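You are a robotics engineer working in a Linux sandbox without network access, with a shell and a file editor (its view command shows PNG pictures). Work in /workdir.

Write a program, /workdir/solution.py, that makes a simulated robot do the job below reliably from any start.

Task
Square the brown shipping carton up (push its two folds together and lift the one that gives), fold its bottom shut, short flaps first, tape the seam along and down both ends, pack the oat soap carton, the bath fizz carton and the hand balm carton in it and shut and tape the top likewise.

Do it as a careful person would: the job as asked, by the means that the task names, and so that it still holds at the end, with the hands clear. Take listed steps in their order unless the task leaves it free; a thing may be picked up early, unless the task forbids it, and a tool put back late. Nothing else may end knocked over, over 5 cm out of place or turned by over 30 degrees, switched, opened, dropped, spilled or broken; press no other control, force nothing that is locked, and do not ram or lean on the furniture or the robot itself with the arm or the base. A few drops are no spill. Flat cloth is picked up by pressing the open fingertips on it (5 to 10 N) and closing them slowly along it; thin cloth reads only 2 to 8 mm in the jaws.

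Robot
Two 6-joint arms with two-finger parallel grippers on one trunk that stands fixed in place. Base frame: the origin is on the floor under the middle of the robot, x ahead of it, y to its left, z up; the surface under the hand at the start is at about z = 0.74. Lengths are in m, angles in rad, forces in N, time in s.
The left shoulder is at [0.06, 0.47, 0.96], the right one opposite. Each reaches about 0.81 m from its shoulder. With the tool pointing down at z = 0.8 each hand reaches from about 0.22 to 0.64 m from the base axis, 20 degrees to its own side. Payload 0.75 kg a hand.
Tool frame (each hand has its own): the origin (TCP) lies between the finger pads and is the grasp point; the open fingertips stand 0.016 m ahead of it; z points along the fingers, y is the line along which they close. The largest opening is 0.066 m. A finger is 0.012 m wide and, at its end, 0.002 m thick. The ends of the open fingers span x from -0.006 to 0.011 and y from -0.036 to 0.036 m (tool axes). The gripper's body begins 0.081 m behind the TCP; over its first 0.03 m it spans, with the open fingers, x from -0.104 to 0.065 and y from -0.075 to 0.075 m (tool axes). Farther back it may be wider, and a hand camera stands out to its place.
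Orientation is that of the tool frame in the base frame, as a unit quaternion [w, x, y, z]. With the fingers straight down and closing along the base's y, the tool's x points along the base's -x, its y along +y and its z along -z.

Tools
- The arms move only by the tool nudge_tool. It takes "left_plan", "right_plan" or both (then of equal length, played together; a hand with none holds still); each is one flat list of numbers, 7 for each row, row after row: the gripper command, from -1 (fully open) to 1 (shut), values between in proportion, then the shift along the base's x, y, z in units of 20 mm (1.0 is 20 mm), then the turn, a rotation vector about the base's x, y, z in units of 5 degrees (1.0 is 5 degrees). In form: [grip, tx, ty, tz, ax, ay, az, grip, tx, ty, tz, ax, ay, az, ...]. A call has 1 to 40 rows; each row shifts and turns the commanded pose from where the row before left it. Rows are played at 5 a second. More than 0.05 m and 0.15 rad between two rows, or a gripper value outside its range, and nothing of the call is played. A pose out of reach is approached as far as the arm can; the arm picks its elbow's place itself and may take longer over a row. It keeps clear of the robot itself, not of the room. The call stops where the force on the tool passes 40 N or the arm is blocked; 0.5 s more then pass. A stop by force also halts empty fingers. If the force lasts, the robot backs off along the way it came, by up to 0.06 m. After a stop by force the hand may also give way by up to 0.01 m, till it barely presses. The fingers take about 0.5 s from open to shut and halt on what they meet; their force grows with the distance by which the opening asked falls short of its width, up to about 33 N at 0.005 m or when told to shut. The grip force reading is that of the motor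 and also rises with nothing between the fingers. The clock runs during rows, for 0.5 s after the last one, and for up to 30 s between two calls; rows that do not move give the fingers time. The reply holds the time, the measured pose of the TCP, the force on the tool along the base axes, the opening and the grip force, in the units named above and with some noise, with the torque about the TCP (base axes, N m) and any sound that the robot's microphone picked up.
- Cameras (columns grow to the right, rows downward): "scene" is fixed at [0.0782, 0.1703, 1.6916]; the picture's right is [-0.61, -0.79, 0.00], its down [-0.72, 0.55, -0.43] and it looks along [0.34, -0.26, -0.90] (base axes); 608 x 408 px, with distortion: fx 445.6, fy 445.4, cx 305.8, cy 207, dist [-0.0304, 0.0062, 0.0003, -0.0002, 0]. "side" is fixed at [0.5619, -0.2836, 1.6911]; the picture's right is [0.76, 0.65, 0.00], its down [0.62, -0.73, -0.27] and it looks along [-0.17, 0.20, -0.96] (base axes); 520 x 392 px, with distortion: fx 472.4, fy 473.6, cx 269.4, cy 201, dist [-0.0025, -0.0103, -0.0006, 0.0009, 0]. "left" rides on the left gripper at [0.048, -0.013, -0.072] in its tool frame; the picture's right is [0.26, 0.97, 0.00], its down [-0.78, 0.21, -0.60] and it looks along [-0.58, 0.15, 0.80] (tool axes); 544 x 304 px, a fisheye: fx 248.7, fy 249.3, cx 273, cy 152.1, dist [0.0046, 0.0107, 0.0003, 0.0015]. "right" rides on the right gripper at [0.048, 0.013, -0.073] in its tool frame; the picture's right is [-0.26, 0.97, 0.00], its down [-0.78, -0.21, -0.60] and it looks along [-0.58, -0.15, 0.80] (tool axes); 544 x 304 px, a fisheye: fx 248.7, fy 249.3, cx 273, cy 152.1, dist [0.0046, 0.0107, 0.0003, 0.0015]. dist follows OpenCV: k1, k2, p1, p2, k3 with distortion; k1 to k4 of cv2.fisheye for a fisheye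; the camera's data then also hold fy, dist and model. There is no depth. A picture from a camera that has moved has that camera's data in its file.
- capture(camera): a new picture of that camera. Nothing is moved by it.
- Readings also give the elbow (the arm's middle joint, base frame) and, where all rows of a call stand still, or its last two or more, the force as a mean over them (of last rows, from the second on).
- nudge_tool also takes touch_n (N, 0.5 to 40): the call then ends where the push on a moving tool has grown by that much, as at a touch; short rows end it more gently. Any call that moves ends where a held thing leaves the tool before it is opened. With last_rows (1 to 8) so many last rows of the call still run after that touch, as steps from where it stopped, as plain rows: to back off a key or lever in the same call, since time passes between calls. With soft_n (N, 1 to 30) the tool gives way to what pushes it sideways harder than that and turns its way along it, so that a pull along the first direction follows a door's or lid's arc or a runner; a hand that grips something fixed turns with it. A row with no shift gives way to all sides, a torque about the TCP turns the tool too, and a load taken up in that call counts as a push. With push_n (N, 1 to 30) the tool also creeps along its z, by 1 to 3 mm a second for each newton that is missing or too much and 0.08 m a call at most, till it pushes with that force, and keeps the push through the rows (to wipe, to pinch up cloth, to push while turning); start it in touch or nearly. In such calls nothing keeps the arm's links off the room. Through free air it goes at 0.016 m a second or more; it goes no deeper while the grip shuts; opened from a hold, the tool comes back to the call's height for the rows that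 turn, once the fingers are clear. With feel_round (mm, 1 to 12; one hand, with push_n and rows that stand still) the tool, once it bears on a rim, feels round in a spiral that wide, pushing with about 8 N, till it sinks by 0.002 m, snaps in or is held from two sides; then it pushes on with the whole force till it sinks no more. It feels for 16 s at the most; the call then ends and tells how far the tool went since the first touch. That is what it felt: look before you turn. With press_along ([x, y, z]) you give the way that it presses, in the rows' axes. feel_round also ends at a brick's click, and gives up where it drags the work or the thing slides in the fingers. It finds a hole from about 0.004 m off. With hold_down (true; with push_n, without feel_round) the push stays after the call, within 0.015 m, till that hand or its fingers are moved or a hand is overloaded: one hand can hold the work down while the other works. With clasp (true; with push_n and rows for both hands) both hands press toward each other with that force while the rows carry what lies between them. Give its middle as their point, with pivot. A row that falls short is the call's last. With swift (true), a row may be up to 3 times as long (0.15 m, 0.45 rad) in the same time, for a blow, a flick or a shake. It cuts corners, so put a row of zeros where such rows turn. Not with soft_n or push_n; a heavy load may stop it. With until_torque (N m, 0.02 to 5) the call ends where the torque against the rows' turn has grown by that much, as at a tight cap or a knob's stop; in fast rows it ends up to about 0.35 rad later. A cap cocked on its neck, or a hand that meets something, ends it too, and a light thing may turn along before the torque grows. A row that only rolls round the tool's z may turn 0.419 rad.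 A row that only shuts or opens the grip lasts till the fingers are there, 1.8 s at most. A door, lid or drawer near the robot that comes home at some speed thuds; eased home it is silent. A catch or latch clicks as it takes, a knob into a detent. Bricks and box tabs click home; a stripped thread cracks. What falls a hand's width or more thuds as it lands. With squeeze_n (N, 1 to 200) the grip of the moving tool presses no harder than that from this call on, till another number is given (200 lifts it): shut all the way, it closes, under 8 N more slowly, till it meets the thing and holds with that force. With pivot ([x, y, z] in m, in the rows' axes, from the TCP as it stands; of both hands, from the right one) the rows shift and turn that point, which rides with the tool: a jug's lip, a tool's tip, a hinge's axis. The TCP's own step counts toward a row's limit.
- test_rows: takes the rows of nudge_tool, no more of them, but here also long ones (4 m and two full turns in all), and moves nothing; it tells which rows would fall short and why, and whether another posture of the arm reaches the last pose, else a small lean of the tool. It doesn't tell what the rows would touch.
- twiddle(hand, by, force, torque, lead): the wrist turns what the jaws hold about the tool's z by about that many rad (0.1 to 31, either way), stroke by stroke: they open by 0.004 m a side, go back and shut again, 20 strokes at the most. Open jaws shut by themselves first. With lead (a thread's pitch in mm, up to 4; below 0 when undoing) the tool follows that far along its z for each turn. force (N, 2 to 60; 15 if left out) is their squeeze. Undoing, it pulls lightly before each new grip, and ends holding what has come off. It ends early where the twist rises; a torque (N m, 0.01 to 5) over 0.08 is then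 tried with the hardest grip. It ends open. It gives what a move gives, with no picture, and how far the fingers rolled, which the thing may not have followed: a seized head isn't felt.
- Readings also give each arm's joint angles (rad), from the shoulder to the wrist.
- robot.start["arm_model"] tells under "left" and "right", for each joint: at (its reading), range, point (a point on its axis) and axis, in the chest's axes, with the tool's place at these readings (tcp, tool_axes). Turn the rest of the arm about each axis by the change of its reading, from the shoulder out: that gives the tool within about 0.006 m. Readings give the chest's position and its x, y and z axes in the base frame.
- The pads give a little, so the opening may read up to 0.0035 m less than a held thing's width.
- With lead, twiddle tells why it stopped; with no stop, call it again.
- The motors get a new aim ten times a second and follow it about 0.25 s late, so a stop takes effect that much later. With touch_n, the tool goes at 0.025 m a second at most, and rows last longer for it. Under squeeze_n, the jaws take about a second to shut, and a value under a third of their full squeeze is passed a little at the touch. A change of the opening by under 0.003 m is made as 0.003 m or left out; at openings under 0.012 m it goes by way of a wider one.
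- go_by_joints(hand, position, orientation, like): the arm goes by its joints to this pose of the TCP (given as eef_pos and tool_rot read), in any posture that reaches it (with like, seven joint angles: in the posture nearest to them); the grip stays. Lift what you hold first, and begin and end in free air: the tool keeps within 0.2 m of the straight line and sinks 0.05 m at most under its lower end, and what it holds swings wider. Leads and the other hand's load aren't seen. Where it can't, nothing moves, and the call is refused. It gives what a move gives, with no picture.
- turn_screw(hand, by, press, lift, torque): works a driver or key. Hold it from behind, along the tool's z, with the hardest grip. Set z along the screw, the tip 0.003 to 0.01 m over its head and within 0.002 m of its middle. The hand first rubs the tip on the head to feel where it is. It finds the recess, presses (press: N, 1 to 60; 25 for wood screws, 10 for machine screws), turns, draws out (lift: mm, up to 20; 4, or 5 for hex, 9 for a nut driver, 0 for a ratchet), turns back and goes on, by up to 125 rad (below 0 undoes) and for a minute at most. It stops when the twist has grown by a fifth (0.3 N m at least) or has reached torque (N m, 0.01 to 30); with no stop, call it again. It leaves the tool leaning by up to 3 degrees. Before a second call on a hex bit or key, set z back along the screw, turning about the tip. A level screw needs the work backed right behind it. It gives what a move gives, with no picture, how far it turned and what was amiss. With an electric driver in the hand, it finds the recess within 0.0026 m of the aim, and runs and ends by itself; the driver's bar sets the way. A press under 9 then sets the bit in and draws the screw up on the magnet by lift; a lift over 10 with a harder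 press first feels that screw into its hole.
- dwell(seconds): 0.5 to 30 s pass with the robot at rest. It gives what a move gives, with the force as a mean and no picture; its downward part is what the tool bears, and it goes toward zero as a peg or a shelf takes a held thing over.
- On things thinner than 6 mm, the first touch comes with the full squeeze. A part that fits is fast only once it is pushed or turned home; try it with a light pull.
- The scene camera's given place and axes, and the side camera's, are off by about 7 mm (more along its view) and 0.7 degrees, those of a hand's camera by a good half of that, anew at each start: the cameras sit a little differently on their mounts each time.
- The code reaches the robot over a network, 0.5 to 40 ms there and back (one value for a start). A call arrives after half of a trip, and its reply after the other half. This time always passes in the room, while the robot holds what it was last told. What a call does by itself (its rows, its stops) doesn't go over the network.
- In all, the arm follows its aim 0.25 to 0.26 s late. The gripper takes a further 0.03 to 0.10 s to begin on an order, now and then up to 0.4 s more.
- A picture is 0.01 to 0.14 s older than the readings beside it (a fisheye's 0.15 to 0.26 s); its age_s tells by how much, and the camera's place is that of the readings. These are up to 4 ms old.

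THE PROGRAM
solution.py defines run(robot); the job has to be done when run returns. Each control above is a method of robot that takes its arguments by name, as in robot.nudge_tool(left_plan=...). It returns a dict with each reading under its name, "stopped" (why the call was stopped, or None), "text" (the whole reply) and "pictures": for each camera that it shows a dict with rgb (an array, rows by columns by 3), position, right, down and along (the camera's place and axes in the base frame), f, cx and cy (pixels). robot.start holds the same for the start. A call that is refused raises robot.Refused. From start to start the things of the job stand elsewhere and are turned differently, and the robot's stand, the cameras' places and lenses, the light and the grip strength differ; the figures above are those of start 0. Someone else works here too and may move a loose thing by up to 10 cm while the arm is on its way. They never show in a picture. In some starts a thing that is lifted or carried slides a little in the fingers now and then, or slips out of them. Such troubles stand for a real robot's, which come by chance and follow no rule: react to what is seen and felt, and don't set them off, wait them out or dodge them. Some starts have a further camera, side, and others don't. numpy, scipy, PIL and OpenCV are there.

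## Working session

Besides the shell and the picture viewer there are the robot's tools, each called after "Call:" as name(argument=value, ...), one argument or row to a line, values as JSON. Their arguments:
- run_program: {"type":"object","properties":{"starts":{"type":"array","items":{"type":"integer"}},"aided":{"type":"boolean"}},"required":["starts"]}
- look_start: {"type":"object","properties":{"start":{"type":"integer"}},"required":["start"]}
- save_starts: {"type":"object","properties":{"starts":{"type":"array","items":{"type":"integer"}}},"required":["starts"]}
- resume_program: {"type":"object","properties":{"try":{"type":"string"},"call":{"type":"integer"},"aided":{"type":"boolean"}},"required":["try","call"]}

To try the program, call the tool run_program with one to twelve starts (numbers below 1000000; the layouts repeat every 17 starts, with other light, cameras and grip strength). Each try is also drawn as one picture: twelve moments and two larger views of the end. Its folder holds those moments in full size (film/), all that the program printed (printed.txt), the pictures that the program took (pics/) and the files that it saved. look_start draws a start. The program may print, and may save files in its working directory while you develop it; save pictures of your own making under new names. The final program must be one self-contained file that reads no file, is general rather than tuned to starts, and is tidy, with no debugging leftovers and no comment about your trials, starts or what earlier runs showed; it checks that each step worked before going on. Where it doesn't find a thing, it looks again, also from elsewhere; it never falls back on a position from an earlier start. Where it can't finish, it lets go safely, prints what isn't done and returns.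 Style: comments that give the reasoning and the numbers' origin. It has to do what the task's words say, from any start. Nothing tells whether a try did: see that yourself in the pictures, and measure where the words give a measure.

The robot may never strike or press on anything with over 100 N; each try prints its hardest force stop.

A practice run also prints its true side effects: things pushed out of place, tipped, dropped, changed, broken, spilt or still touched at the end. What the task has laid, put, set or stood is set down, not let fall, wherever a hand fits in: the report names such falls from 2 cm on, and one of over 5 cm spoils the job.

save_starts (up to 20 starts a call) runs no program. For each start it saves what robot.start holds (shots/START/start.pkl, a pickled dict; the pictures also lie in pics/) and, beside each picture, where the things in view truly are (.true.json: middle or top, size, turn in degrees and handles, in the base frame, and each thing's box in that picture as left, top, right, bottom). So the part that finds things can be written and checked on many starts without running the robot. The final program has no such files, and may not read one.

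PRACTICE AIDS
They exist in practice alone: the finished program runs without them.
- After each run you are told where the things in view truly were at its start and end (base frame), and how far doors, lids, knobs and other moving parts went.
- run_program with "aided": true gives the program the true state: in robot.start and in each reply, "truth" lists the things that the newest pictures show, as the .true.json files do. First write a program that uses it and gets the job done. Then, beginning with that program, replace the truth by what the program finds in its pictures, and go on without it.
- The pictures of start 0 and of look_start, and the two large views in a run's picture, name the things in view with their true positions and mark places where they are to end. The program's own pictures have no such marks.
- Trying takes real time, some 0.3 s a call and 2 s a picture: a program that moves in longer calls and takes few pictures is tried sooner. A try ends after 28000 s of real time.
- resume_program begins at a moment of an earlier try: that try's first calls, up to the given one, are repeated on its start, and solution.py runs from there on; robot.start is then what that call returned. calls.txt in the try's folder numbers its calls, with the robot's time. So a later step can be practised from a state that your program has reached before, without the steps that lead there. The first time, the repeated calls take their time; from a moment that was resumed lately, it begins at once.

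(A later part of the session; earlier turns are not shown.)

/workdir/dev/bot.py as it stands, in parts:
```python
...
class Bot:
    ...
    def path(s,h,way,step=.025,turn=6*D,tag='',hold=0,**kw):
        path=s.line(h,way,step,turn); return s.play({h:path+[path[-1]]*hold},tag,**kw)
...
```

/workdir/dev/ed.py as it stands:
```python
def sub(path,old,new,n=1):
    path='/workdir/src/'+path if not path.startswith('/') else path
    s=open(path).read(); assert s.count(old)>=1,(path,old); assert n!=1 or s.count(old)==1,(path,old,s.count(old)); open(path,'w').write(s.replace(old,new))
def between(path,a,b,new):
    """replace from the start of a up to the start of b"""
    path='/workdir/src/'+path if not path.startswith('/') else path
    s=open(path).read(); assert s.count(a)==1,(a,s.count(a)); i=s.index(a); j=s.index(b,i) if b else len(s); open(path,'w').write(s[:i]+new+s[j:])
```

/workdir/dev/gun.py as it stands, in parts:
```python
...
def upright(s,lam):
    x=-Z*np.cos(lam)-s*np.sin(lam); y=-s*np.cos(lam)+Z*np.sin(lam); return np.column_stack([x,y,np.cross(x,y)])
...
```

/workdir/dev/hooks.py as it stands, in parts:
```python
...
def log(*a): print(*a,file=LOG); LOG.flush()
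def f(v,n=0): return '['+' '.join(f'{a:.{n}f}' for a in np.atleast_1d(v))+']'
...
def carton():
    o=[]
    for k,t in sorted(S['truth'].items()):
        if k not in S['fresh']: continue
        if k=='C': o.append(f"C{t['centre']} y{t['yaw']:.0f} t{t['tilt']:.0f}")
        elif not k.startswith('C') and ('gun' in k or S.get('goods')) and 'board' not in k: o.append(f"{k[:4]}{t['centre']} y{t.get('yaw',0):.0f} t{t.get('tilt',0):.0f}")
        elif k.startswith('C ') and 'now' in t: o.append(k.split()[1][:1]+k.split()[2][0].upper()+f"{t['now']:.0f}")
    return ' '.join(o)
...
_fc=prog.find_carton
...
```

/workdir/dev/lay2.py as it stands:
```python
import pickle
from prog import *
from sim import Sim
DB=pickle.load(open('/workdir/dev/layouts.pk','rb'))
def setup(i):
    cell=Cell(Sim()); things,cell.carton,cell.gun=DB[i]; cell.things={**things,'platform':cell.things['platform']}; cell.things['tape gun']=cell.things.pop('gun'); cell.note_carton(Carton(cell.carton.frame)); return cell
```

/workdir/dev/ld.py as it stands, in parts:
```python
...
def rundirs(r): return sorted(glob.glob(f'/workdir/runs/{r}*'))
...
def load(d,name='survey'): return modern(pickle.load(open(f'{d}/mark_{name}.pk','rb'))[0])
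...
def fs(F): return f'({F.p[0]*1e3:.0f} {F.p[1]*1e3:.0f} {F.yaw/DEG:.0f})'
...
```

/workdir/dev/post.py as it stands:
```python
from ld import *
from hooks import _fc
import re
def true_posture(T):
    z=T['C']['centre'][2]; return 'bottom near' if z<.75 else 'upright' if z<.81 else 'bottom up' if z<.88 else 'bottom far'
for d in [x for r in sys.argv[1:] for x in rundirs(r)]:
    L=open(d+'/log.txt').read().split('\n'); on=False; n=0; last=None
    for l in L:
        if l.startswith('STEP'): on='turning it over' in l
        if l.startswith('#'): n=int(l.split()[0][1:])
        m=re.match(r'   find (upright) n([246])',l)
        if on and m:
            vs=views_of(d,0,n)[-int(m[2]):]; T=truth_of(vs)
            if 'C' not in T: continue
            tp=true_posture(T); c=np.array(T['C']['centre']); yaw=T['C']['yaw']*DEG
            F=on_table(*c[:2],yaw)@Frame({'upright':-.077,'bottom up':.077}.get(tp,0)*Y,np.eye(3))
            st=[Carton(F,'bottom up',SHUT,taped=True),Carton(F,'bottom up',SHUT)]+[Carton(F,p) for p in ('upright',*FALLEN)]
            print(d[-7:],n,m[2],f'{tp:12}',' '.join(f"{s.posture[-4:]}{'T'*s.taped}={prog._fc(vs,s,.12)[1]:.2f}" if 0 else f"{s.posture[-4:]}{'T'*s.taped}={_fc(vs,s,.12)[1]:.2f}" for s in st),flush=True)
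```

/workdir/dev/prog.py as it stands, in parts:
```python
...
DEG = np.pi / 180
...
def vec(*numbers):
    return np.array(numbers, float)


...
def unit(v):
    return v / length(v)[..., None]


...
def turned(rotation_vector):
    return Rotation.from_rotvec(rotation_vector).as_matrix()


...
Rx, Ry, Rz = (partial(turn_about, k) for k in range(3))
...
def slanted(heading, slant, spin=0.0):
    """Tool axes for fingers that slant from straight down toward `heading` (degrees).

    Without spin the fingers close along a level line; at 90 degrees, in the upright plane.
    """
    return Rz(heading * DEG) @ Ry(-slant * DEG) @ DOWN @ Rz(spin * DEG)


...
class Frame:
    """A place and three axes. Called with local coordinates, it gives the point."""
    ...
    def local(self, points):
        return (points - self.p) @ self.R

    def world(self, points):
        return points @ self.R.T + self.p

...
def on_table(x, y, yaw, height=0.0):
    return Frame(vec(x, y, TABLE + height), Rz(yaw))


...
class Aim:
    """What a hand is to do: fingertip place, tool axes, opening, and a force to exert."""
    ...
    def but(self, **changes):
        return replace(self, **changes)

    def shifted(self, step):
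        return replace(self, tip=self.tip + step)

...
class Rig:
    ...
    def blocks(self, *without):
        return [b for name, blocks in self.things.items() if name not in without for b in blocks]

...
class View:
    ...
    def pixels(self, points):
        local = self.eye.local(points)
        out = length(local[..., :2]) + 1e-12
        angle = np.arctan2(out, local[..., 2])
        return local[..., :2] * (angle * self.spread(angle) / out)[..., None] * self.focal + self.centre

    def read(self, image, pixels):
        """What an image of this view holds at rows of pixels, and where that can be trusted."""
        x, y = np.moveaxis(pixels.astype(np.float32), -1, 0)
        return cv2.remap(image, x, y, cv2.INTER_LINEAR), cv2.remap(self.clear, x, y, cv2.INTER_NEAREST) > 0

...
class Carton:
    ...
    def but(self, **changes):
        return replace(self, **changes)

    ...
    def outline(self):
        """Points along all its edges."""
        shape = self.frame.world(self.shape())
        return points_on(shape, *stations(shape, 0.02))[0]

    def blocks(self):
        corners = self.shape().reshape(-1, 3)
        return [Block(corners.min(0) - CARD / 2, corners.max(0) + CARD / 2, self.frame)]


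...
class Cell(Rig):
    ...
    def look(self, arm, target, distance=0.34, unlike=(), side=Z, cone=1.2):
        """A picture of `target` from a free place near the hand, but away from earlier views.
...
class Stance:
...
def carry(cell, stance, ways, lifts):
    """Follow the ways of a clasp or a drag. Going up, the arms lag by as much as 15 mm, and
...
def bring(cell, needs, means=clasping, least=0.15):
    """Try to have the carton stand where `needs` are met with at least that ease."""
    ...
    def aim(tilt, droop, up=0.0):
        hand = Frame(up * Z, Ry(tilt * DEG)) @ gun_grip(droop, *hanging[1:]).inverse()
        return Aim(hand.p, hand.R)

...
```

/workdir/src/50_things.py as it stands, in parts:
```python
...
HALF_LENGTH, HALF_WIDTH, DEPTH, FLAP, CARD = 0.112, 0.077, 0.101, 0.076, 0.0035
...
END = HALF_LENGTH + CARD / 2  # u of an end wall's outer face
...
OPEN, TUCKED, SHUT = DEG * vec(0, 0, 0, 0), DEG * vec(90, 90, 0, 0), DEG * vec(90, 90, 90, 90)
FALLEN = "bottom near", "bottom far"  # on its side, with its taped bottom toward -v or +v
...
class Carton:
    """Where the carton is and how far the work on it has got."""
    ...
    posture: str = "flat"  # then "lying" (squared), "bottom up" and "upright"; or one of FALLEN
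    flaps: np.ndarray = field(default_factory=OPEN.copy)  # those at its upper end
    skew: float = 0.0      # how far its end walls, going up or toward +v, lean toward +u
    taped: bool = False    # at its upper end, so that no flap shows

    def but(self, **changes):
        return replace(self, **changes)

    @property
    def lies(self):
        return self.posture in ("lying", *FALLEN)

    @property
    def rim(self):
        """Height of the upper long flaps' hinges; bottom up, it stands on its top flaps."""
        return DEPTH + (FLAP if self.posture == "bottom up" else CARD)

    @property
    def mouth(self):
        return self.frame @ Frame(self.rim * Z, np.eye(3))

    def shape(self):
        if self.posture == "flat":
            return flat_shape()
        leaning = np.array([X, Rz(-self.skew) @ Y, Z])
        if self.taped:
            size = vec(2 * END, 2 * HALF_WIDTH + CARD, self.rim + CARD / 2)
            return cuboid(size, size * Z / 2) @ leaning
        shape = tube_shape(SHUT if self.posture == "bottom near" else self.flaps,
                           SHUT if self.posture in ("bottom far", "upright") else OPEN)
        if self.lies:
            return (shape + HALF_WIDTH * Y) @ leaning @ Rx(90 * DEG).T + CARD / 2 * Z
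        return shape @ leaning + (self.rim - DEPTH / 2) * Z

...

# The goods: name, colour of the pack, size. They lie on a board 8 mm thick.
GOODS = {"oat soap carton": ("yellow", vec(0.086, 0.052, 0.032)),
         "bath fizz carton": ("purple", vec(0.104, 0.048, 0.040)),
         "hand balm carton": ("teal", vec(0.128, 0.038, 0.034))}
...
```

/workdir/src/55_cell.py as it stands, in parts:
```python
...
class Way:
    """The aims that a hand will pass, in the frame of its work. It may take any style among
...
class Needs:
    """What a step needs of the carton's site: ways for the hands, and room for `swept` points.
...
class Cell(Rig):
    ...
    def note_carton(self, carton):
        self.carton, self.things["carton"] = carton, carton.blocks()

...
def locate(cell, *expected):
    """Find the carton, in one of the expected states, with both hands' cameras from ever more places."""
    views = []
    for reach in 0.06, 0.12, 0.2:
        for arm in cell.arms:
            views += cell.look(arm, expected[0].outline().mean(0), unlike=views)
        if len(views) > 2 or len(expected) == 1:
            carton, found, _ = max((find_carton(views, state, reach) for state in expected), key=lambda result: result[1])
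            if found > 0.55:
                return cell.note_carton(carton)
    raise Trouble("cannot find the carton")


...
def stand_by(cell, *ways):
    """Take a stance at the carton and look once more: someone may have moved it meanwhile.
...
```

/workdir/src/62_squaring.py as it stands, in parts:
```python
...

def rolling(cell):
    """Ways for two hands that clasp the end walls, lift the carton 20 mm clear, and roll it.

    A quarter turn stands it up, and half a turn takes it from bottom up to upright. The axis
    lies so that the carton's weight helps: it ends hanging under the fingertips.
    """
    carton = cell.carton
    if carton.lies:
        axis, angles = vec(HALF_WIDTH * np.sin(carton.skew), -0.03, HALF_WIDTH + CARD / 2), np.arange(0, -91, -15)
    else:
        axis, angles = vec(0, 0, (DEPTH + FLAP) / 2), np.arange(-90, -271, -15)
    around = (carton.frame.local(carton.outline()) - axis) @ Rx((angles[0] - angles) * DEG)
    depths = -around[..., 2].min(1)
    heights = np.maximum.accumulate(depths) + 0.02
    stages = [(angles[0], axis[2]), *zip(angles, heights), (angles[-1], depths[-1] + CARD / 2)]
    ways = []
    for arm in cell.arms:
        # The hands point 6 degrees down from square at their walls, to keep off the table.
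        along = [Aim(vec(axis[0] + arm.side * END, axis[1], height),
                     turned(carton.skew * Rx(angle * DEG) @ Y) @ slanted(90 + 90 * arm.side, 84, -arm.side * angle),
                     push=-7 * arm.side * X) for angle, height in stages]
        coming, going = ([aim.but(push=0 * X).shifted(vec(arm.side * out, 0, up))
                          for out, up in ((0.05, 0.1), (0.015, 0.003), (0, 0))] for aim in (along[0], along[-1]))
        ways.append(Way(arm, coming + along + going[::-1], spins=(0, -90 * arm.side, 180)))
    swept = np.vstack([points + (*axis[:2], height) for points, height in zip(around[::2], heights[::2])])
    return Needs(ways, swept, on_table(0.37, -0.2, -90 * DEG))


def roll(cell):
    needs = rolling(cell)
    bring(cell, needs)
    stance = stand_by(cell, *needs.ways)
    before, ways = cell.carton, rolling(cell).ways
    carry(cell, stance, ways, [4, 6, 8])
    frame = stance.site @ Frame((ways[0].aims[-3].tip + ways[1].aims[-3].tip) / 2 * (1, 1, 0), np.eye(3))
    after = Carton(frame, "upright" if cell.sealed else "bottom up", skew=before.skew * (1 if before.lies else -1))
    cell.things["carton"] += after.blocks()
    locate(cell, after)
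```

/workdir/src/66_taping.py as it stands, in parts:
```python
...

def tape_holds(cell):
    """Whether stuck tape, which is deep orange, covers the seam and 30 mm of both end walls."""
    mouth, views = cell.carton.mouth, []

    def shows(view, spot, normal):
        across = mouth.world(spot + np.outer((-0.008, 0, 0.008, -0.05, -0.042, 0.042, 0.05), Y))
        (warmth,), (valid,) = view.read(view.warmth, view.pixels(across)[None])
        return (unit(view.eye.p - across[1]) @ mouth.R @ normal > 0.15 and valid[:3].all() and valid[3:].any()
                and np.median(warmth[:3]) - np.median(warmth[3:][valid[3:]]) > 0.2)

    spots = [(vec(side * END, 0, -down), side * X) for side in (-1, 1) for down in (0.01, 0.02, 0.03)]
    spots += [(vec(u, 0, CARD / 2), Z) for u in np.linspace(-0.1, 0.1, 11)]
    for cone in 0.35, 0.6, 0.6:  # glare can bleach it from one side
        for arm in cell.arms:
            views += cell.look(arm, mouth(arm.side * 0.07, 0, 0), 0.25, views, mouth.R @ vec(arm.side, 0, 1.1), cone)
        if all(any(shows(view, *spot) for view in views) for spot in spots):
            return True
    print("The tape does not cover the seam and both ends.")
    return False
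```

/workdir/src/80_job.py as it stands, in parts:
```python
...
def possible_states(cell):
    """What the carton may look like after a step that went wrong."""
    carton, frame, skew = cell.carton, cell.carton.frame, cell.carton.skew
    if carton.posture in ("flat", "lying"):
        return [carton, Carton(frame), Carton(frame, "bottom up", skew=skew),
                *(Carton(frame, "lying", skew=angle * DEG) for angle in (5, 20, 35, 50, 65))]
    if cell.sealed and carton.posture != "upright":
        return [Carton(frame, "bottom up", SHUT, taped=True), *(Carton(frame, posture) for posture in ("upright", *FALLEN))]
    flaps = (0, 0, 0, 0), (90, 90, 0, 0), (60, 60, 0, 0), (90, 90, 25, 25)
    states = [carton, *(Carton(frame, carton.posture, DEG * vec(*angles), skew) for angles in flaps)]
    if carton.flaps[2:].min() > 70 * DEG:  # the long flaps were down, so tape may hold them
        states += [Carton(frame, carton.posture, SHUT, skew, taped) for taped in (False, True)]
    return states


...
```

```bash
cd /workdir && python - <<'EOF'
import sys; sys.path.insert(0,'dev')
from ed import *
sub('50_things.py','''    def shape(self):
        if self.posture == "flat":''','''    @property
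    def bottom(self):
        """The frame of its bottom, once that is shut; z points outward."""
        v, z, turn = {"bottom up": (0, self.rim, 0), "upright": (0, CARD, 180), "bottom near": (-DEPTH / 2, HALF_WIDTH, 90),
                      "bottom far": (DEPTH / 2, HALF_WIDTH, -90)}[self.posture]
        return self.frame @ Frame(vec(0, v, z), Rx(turn * DEG))

    def shape(self):
        if self.posture == "flat":''')
sub('50_things.py','''

# The goods: name''','''

def tape_seen(views, end):
    """For spots along the seam of that end of the carton, and 30 mm down both end walls: whether
    any view shows stuck tape there. It is a deeper orange than the card on either side of it."""
    def shows(view, spot, normal):
        across = end.world(spot + np.outer((-0.008, 0, 0.008, -0.05, -0.042, 0.042, 0.05), Y))
        (warmth,), (valid,) = view.read(view.warmth, view.pixels(across)[None])
        return (unit(view.eye.p - across[1]) @ end.R @ normal > 0.15 and valid[:3].all() and valid[3:].any()
                and np.median(warmth[:3]) - np.median(warmth[3:][valid[3:]]) > 0.2)

    spots = [(vec(side * END, 0, -down), side * X) for side in (-1, 1) for down in (0.01, 0.02, 0.03)]
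    spots += [(vec(u, 0, CARD / 2), Z) for u in np.linspace(-0.1, 0.1, 11)]
    return np.array([any(shows(view, *spot) for view in views) for spot in spots])


# The goods: name''')
between('66_taping.py','def tape_holds(cell):',None,'''def tape_holds(cell):
    """Whether stuck tape covers the seam and goes down both end walls."""
    mouth, views = cell.carton.mouth, []
    for cone in 0.35, 0.6, 0.6:  # glare can bleach it from one side
        for arm in cell.arms:
            views += cell.look(arm, mouth(arm.side * 0.07, 0, 0), 0.25, views, mouth.R @ vec(arm.side, 0, 1.1), cone)
        if tape_seen(views, mouth).all():
            return True
    print("The tape does not cover the seam and both ends.")
    return False
''')
s=open('dev/post.py').read()
s=s[:s.index("            st=[")]+'''            st=[Carton(F,'bottom up',SHUT,taped=True)]+[Carton(F,p) for p in ('upright',*FALLEN)]
            R=[_fc(vs,s,.12) for s in st]
            print(d[-7:],n,m[2],f'{tp:12}',' '.join(f"{r[0].posture[-4:]}={r[1]:.2f}:{tape_seen(vs,r[0].bottom)[:6].sum()}+{tape_seen(vs,r[0].bottom)[6:].sum()}" for r in R),flush=True)
'''
open('dev/post.py','w').write(s)
EOF
./build.py; cd dev && timeout 560 python post.py 067_start6 067_start5 067_start7 067_start3 067_start4 067_start10 067_start14 067_start9 067_start12 067_start11 | awk '$3!=6'
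```

```text
_start6 389 2 bottom near  m up=0.43:0+0 ight=0.25:1+0 near=0.63:6+11  far=0.68:0+0
_start6 395 4 bottom near  m up=0.49:0+0 ight=0.22:0+0 near=0.62:6+11  far=0.67:0+0
_start6 415 4 bottom near  m up=0.36:0+2 ight=0.23:0+0 near=0.59:4+0  far=0.67:0+0
_start6 445 2 bottom near  m up=0.39:0+0 ight=0.32:0+0 near=0.74:6+0  far=0.70:0+0
_start6 451 4 bottom near  m up=0.32:0+0 ight=0.22:0+0 near=0.69:6+0  far=0.68:0+0
_start6 472 4 bottom near  m up=0.43:0+3 ight=0.22:0+0 near=0.54:0+8  far=0.65:0+0
_start6 500 2 bottom near  m up=0.40:1+0 ight=0.31:0+0 near=0.74:6+0  far=0.72:0+0
_start6 507 4 bottom near  m up=0.31:0+2 ight=0.28:0+0 near=0.69:6+0  far=0.63:0+0
_start6 527 4 bottom near  m up=0.43:0+0 ight=0.23:0+0 near=0.57:3+8  far=0.55:0+0
_start6 561 2 bottom near  m up=0.24:3+1 ight=0.28:0+0 near=0.70:6+4  far=0.74:0+0
_start6 567 4 bottom near  m up=0.22:0+0 ight=0.27:0+0 near=0.66:6+4  far=0.65:0+0
_start6 587 4 bottom near  m up=0.34:0+0 ight=0.15:0+0 near=0.65:6+0  far=0.61:0+0
_start6 639 2 bottom up    m up=0.58:6+11 ight=0.58:0+0 near=0.40:0+0  far=0.00:0+0
_start5 743 2 bottom near  m up=0.48:0+0 ight=0.32:0+0 near=0.65:6+11  far=0.31:0+0
_start5 750 4 bottom near  m up=0.25:0+5 ight=0.34:0+0 near=0.63:6+11  far=0.67:0+0
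_start5 770 4 bottom near  m up=0.48:0+0 ight=0.29:0+0 near=0.61:3+11  far=0.70:0+0
_start5 822 2 bottom near  m up=0.39:0+0 ight=0.31:0+0 near=0.68:6+0  far=0.67:0+0
_start5 828 4 bottom near  m up=0.31:0+1 ight=0.21:0+0 near=0.68:6+0  far=0.65:0+0
_start5 848 4 bottom near  m up=0.38:0+3 ight=0.22:0+0 near=0.73:3+0  far=0.65:0+0
_start5 877 2 upright      m up=0.72:0+1 ight=0.76:6+0 near=0.55:0+0  far=0.00:0+0
_start7 419 2 upright      m up=0.67:0+0 ight=0.78:6+0 near=0.48:0+1  far=0.39:0+0
_start3 777 4 bottom up    m up=0.76:6+11 ight=0.33:0+0 near=0.44:0+0  far=0.29:0+0
_start3 876 2 upright      m up=0.73:0+0 ight=0.76:4+0 near=0.45:0+0  far=0.48:0+0
_start4 859 2 upright      m up=0.70:0+0 ight=0.73:6+0 near=0.40:0+0  far=0.35:0+0
start10 397 2 upright      m up=0.70:0+0 ight=0.73:6+0 near=0.29:0+0  far=0.38:0+0
start14 504 2 upright      m up=0.69:0+0 ight=0.75:3+0 near=0.33:0+0  far=0.00:0+0
_start9 671 2 upright      m up=0.50:0+0 ight=0.69:6+0 near=0.32:1+0  far=0.43:0+0
start12 444 2 upright      m up=0.69:0+0 ight=0.74:6+0 near=0.49:0+0  far=0.00:0+0
start12 450 4 upright      m up=0.78:0+0 ight=0.72:6+0 near=0.31:0+0  far=0.49:0+0
start11 716 2 bottom near  m up=0.32:0+7 ight=0.28:0+0 near=0.62:6+11  far=0.63:1+0
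start11 722 4 bottom near  m up=0.40:0+5 ight=0.22:0+0 near=0.64:6+11  far=0.64:1+0
start11 744 4 bottom near  m up=0.48:0+2 ight=0.34:0+0 near=0.68:5+11  far=0.69:0+0
start11 801 2 bottom near  m up=0.22:0+0 ight=0.22:0+0 near=0.67:4+0  far=0.63:0+0
start11 807 4 bottom near  m up=0.42:1+0 ight=0.25:0+0 near=0.74:6+0  far=0.71:0+0
start11 827 4 bottom near  m up=0.37:0+2 ight=0.15:0+0 near=0.66:5+2  far=0.69:0+0
start11 881 2 bottom near  m up=0.36:0+0 ight=0.26:0+0 near=0.68:4+0  far=0.66:0+0
start11 887 4 bottom near  m up=0.40:1+0 ight=0.24:0+0 near=0.60:6+10  far=0.58:0+0
start11 908 4 bottom near  m up=0.31:0+4 ight=0.23:0+0 near=0.67:0+11  far=0.62:0+0
start11 943 2 bottom near  m up=0.39:0+0 ight=0.34:0+0 near=0.68:5+0  far=0.61:0+0
start11 949 4 bottom near  m up=0.49:1+0 ight=0.31:3+0 near=0.63:6+0  far=0.66:0+0
```

```bash
cd /workdir && python - <<'EOF'
import sys; sys.path.insert(0,'dev')
from ed import *
between('62_squaring.py','def rolling(cell):',None,'''def rolling(cell):
    """Ways for two hands that clasp the end walls, lift the carton 20 mm clear, and roll it.

    A quarter turn stands it up, and half a turn takes it from bottom up to upright. The fingertips
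    pass on only some 0.03 N m, so the axis has to go nearly through the centre of gravity. That lies
    63 mm above a shut bottom, by the card's areas; at 74 mm, the hands just keep off the table.
    """
    carton, above = cell.carton, 0.074
    if carton.lies:
        sense = -1 if carton.posture == "bottom near" else 1
        axis = vec(HALF_WIDTH * np.sin(carton.skew), sense * (DEPTH / 2 - above), HALF_WIDTH + CARD / 2)
        angles = -sense * np.arange(0, 91, 15)
    else:
        axis, angles = vec(0, 0, carton.rim - above), -np.arange(90, 271, 15)
    around = (carton.frame.local(carton.outline()) - axis) @ Rx((angles[0] - angles) * DEG)
    depths = -around[..., 2].min(1)
    heights = np.maximum.accumulate(depths) + 0.02
    stages = [(angles[0], axis[2]), *zip(angles, heights), (angles[-1], depths[-1] + CARD / 2)]
    ways = []
    for arm in cell.arms:
        # The hands point 9 degrees down from square at their walls. The joints' friction may take 4 N off the push.
        along = [Aim(vec(axis[0] + arm.side * END, axis[1], height),
                     turned(carton.skew * Rx(angle * DEG) @ Y) @ slanted(90 + 90 * arm.side, 81, -arm.side * angle),
                     push=-11 * arm.side * X) for angle, height in stages]
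        coming, going = ([aim.but(push=0 * X).shifted(vec(arm.side * out, 0, up))
                          for out, up in ((0.05, 0.1), (0.015, 0.003), (0, 0))] for aim in (along[0], along[-1]))
        ways.append(Way(arm, coming + along + going[::-1], spins=(0, -90 * arm.side, 180)))
    swept = np.vstack([points + (*axis[:2], height) for points, height in zip(around[::2], heights[::2])])
    return Needs(ways, swept, on_table(0.37, -0.2, -90 * DEG))


def shut_postures(frame):
    return [Carton(frame, "bottom up", SHUT, taped=True), *(Carton(frame, posture) for posture in ("upright", *FALLEN))]


def roll(cell):
    bring(cell, rolling(cell))
    stance = stand_by(cell, *rolling(cell).ways)
    ways = rolling(cell).ways
    carry(cell, stance, ways, [4, 6, 8])
    frame = stance.site @ Frame((ways[0].aims[-3].tip + ways[1].aims[-3].tip) / 2 * (1, 1, 0), np.eye(3))
    expected = shut_postures(frame) if cell.sealed else [Carton(frame, "bottom up", skew=cell.carton.skew)]
    cell.things["carton"] += expected[0].blocks()
    locate(cell, *expected)
''')
sub('80_job.py','''[Carton(frame, "bottom up", SHUT, taped=True), *(Carton(frame, posture) for posture in ("upright", *FALLEN))]''','shut_postures(frame)')
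sub('55_cell.py','''    views = []
    for reach in 0.06, 0.12, 0.2:
        for arm in cell.arms:
            views += cell.look(arm, expected[0].outline().mean(0), unlike=views)
        if len(views) > 2 or len(expected) == 1:
            carton, found, _ = max((find_carton(views, state, reach) for state in expected), key=lambda result: result[1])
            if found > 0.55:
                return cell.note_carton(carton)
''','''    # Once the bottom is shut, the outlines do not tell it from the top; its tape does.
    views, by_tape = [], cell.sealed and len({state.posture for state in expected}) > 1
    for reach in 0.06, 0.12, 0.2:
        for arm in cell.arms:
            views += cell.look(arm, expected[0].outline().mean(0), unlike=views)
        if len(views) > 2 or len(expected) == 1:
            for carton, found, _ in sorted((find_carton(views, state, reach) for state in expected), key=lambda result: -result[1]):
                if found > 0.55 and not (by_tape and tape_seen(views, carton.bottom).sum() < 3):
                    return cell.note_carton(carton)
''')
EOF
./build.py; cat dev/sites.py; cat dev/tapes2.py; cat dev/tapes.py
```

```text
exec(open('/workdir/dev/ld.py').read())
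from lay2 import *
def mock_bring(cell,needs,means=clasping,least=.15,tag=''):
    o=''
    for _ in range(5):
        now=cell.ease(needs,cell.carton.frame)
        site,best=choose_site(cell,needs,means) if now<.55 else (None,0)
        if now>max(least,.6*best) or best<least: break
        cell.note_carton(cell.carton.but(frame=site)); o+='>'
    e=cell.ease(needs,cell.carton.frame)
    print(f' {tag}{o}{fs(cell.carton.frame)} {e:.2f}',why(cell,needs,cell.carton.frame) if e<.5 else '',f'[best {best:.2f}]' if e<least else '',end='',flush=True); return e>least
for i in map(int,sys.argv[1:]):
    cell=setup(i); print(i,end=':'); t=time.time()
    n=squaring_needs(cell)
    if not mock_bring(cell,n,dragging,.4,'sq'):
        mock_bring(cell,Needs(clasping(cell,cell.carton.frame),Carton(BASE).outline(),n.usual),dragging,tag='dr'); mock_bring(cell,n,tag='sq')
    cell.note_carton(Carton(cell.carton.frame,'lying',skew=5*DEG)); mock_bring(cell,rolling(cell),tag='roll')
    cell.note_carton(Carton(cell.carton.frame@Frame(vec(.007,-.02,0),np.eye(3)),'bottom up')); mock_bring(cell,closing_needs(cell),tag='close')
    cell.note_carton(cell.carton.but(flaps=SHUT)); mock_bring(cell,rolling(cell),tag='turn')
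    cell.sealed=['bottom up']; cell.note_carton(Carton(cell.carton.frame,'upright')); mock_bring(cell,packing_needs(cell),tag='pack'); mock_bring(cell,closing_needs(cell),tag='close')
    print(f' {time.time()-t:.0f}s')
"""contrast profiles of each tape_holds"""
exec(open('/workdir/dev/ld.py').read())
ims=[]
for d in rundirs(sys.argv[1]):
    s=d.split('start')[-1]
    if sys.argv[2:] and s not in sys.argv[2:]: continue
    L=open(d+'/log.txt').read().split('\n')
    for k,l in enumerate(L):
        if l.startswith('DID run_tape'):
            j=next((j for j in range(k,len(L)) if ' ca peek' in L[j]),None)
            if j is None: continue
            n=int(L[j].split()[0][1:]); n0=int(L[k+1].split()[1]); V=views_of(d,n0,n)[-2:]
            if len(V)<2 or n-n0<15: continue
            c=load(d,str(n)).carton; mouth=c.mouth
            def con(spot,normal):
                across=mouth.world(spot+np.outer((-0.008,0,0.008,-0.05,-0.042,0.042,0.05),Y)); o=[0]
                for view in V:
                    (w,),(valid,)=view.read(view.warmth,view.pixels(across)[None])
                    if unit(view.eye.p-across[1])@mouth.R@normal>.15 and valid[:3].all() and valid[3:].any(): o.append(np.median(w[:3])-np.median(w[3:][valid[3:]]))
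                return max(o)*100
            print(s,n,c.posture[:3],'far',f([con(vec(-END,0,-z),-X) for z in np.arange(.01,.075,.01)]),'top min',f(min(con(vec(u,0,CARD/2),Z) for u in np.linspace(-.1,.1,11))),'near',f([con(vec(END,0,-z),X) for z in np.arange(.01,.075,.01)]))
            row=[]
            for side,v in zip((-1,1),V):
                g=np.stack(np.broadcast_arrays(side*END,np.arange(-.077,.077,.001)[None,:],-np.arange(0,.1,.001)[:,None]),-1); im=v.read(v.rgb[...,::-1].copy(),v.pixels(mouth.world(g)))[0]
                im=np.clip(im*(150/np.median(im[...,2])),0,255).astype(np.uint8); ims.append(cv2.putText(im,f'{s} {n}',(2,95),0,.35,(255,255,255)))
sheet(ims,8,1.2)
"""tapes.py run [starts]: the two views of each tape_holds"""
exec(open('/workdir/dev/ld.py').read())
import re
ims=[]
for d in rundirs(sys.argv[1]):
    s=d.split('start')[-1]
    if sys.argv[2:] and s not in sys.argv[2:]: continue
    L=open(d+'/log.txt').read().split('\n')
    for k,l in enumerate(L):
        if l.startswith('DID run_tape'):
            j=next((j for j in range(k,len(L)) if ' ca peek' in L[j]),None)
            if j is None: continue
            n=int(L[j].split()[0][1:]); n0=int(L[k+1].split()[1]); V=views_of(d,n0,n)[-2:]
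            bad='FAIL' if 'PRINT' in L[j-1] else ''
            if len(V)==2 and n-n0>15: ims+=[bgr(v,f'{s} #{v.n} {bad}')[:250,60:-60] for v in V]
sheet(ims,4,.9)
```

```bash
cd /workdir/dev && (timeout 1500 python sites.py $(seq 0 16) > /tmp/sites.txt 2>&1 &) ; cd /workdir; cat > dev/tp.py <<'EOF'
"""tp.py run [starts]: every taping stroke, in the mouth's frame"""
from ld import *
import re
for d in rundirs(sys.argv[1]):
    s=d.split('start')[-1]
    if sys.argv[2:] and s not in sys.argv[2:]: continue
    L=open(d+'/log.txt').read().split('\n'); 
    for k,l in enumerate(L):
        if l.startswith('DID fetch_gun'):
            n0=int(L[k+1].split()[1]); c=load(d,str(n0)); M=c.carton.mouth
            j=next((j for j in range(k+1,len(L)) if L[j].startswith(('DID run_tape','PRINT Trouble'))),len(L)-1)
            nxt=next((x for x in L[j:] if x.startswith(('PRINT The tape','STEP turning','STEP putting','DID fold','PRINT The carton'))),'')
            grips=[x.split('grip')[1] for x in L[k-2:j] if x.startswith('   grip')]
            print(s,n0,c.carton.posture[:3],fs(c.carton.frame),'skew',f(c.carton.skew/DEG),*grips,'| prints',sum(x.startswith('PRINT') for x in L[k:j+1]),'->',nxt[:22])
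EOF
cd dev; python tp.py 067
```

```text
10 265 bot (363 -160 -33) skew [2]  [48.5 0.2 -1.2 -1.6]  [49.0 0.8 -0.3 -0.6] | prints 0 -> STEP turning it over r
10 717 upr (377 -153 -39) skew [-3]  [47.9 -0.2 -1.2 -1.3]  [49.9 -2.1 -0.6 -3.9] | prints 0 -> PRINT The carton is pa
11 573 bot (344 -158 -36) skew [0]  [48.1 3.2 1.3 0.5]  [49.1 3.5 1.3 1.6] | prints 0 -> STEP turning it over r
12 282 bot (346 -170 -33) skew [2]  [49.3 2.8 1.9 0.3]  [49.5 2.9 1.8 0.4] | prints 0 -> STEP turning it over r
12 783 upr (373 -146 -41) skew [-2]  [49.8 2.7 1.9 -0.3] | prints 1 -> 
14 370 bot (353 -163 -31) skew [2]  [48.3 3.4 1.7 1.7]  [48.6 3.2 1.7 1.6] | prints 0 -> STEP turning it over r
14 843 upr (378 -155 -39) skew [-2]  [47.8 3.6 1.8 2.0]  [46.3 3.3 1.7 -0.8] | prints 1 -> PRINT The carton is pa
16 377 bot (351 -156 -34) skew [-2]  [47.5 4.6 2.0 2.5]  [47.5 4.6 2.0 2.5] | prints 1 -> 
3 393 bot (354 -157 -34) skew [0]  [51.2 1.1 -0.4 -6.5]  [49.2 2.9 -1.0 -2.5] | prints 0 -> PRINT The tape does no
3 550 bot (341 -154 -34) skew [-10]  [48.9 -0.9 -0.3 -1.6]  [49.2 -1.6 -0.7 -1.6] | prints 0 -> STEP turning it over r
3 1298 upr (375 -126 -34) skew [-3]  [52.5 -4.3 -1.0 -9.5]  [53.4 -13.6 -0.4 -4.6] | prints 6 -> PRINT The carton is pa
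4 270 bot (366 -156 -34) skew [-1]  [47.8 3.8 2.3 4.4]  [48.2 1.9 -0.3 3.1] | prints 0 -> PRINT The tape does no
4 414 bot (376 -161 -30) skew [-0]  [47.9 3.1 -0.3 2.7]  [48.5 -11.4 -0.3 -5.9] | prints 2 -> PRINT The tape does no
4 688 bot (370 -139 -31) skew [-2]  [47.8 2.2 0.2 3.1]  [47.2 1.5 0.1 2.3] | prints 0 -> STEP turning it over r
4 1240 upr (380 -165 -34) skew [-3]  [47.3 -7.1 -0.9 -2.7]  [47.7 0.7 -0.5 3.0] | prints 0 -> STEP putting the tape 
4 1360 upr (380 -164 -34) skew [-1]  [45.0 -3.1 -0.8 -0.9] | prints 1 -> 
5 282 bot (353 -167 -34) skew [1]  [51.2 -0.7 0.7 3.7]  [45.5 2.2 0.9 6.4] | prints 4 -> PRINT The tape does no
5 497 bot (336 -163 -36) skew [2]  [47.8 2.3 0.9 2.5]  [47.6 2.0 0.8 2.3] | prints 0 -> STEP turning it over r
6 241 bot (343 -176 -32) skew [-0]  [48.7 3.4 1.5 0.4]  [49.3 4.1 1.4 0.9] | prints 0 -> STEP turning it over r
7 257 bot (347 -168 -31) skew [-1]  [47.7 1.9 1.1 2.7]  [47.8 1.6 1.1 2.8] | prints 0 -> STEP turning it over r
7 753 upr (376 -157 -38) skew [-3]  [48.0 3.0 1.2 2.3]  [48.1 2.8 1.0 2.2] | prints 0 -> PRINT The carton is pa
9 293 bot (358 -156 -33) skew [2]  [47.2 2.1 1.2 2.7]  [46.9 1.7 1.2 2.5] | prints 0 -> PRINT The tape does no
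9 535 bot (354 -155 -33) skew [3]  [47.9 3.8 1.2 2.7]  [47.6 3.1 1.2 2.4] | prints 0 -> STEP turning it over r
```

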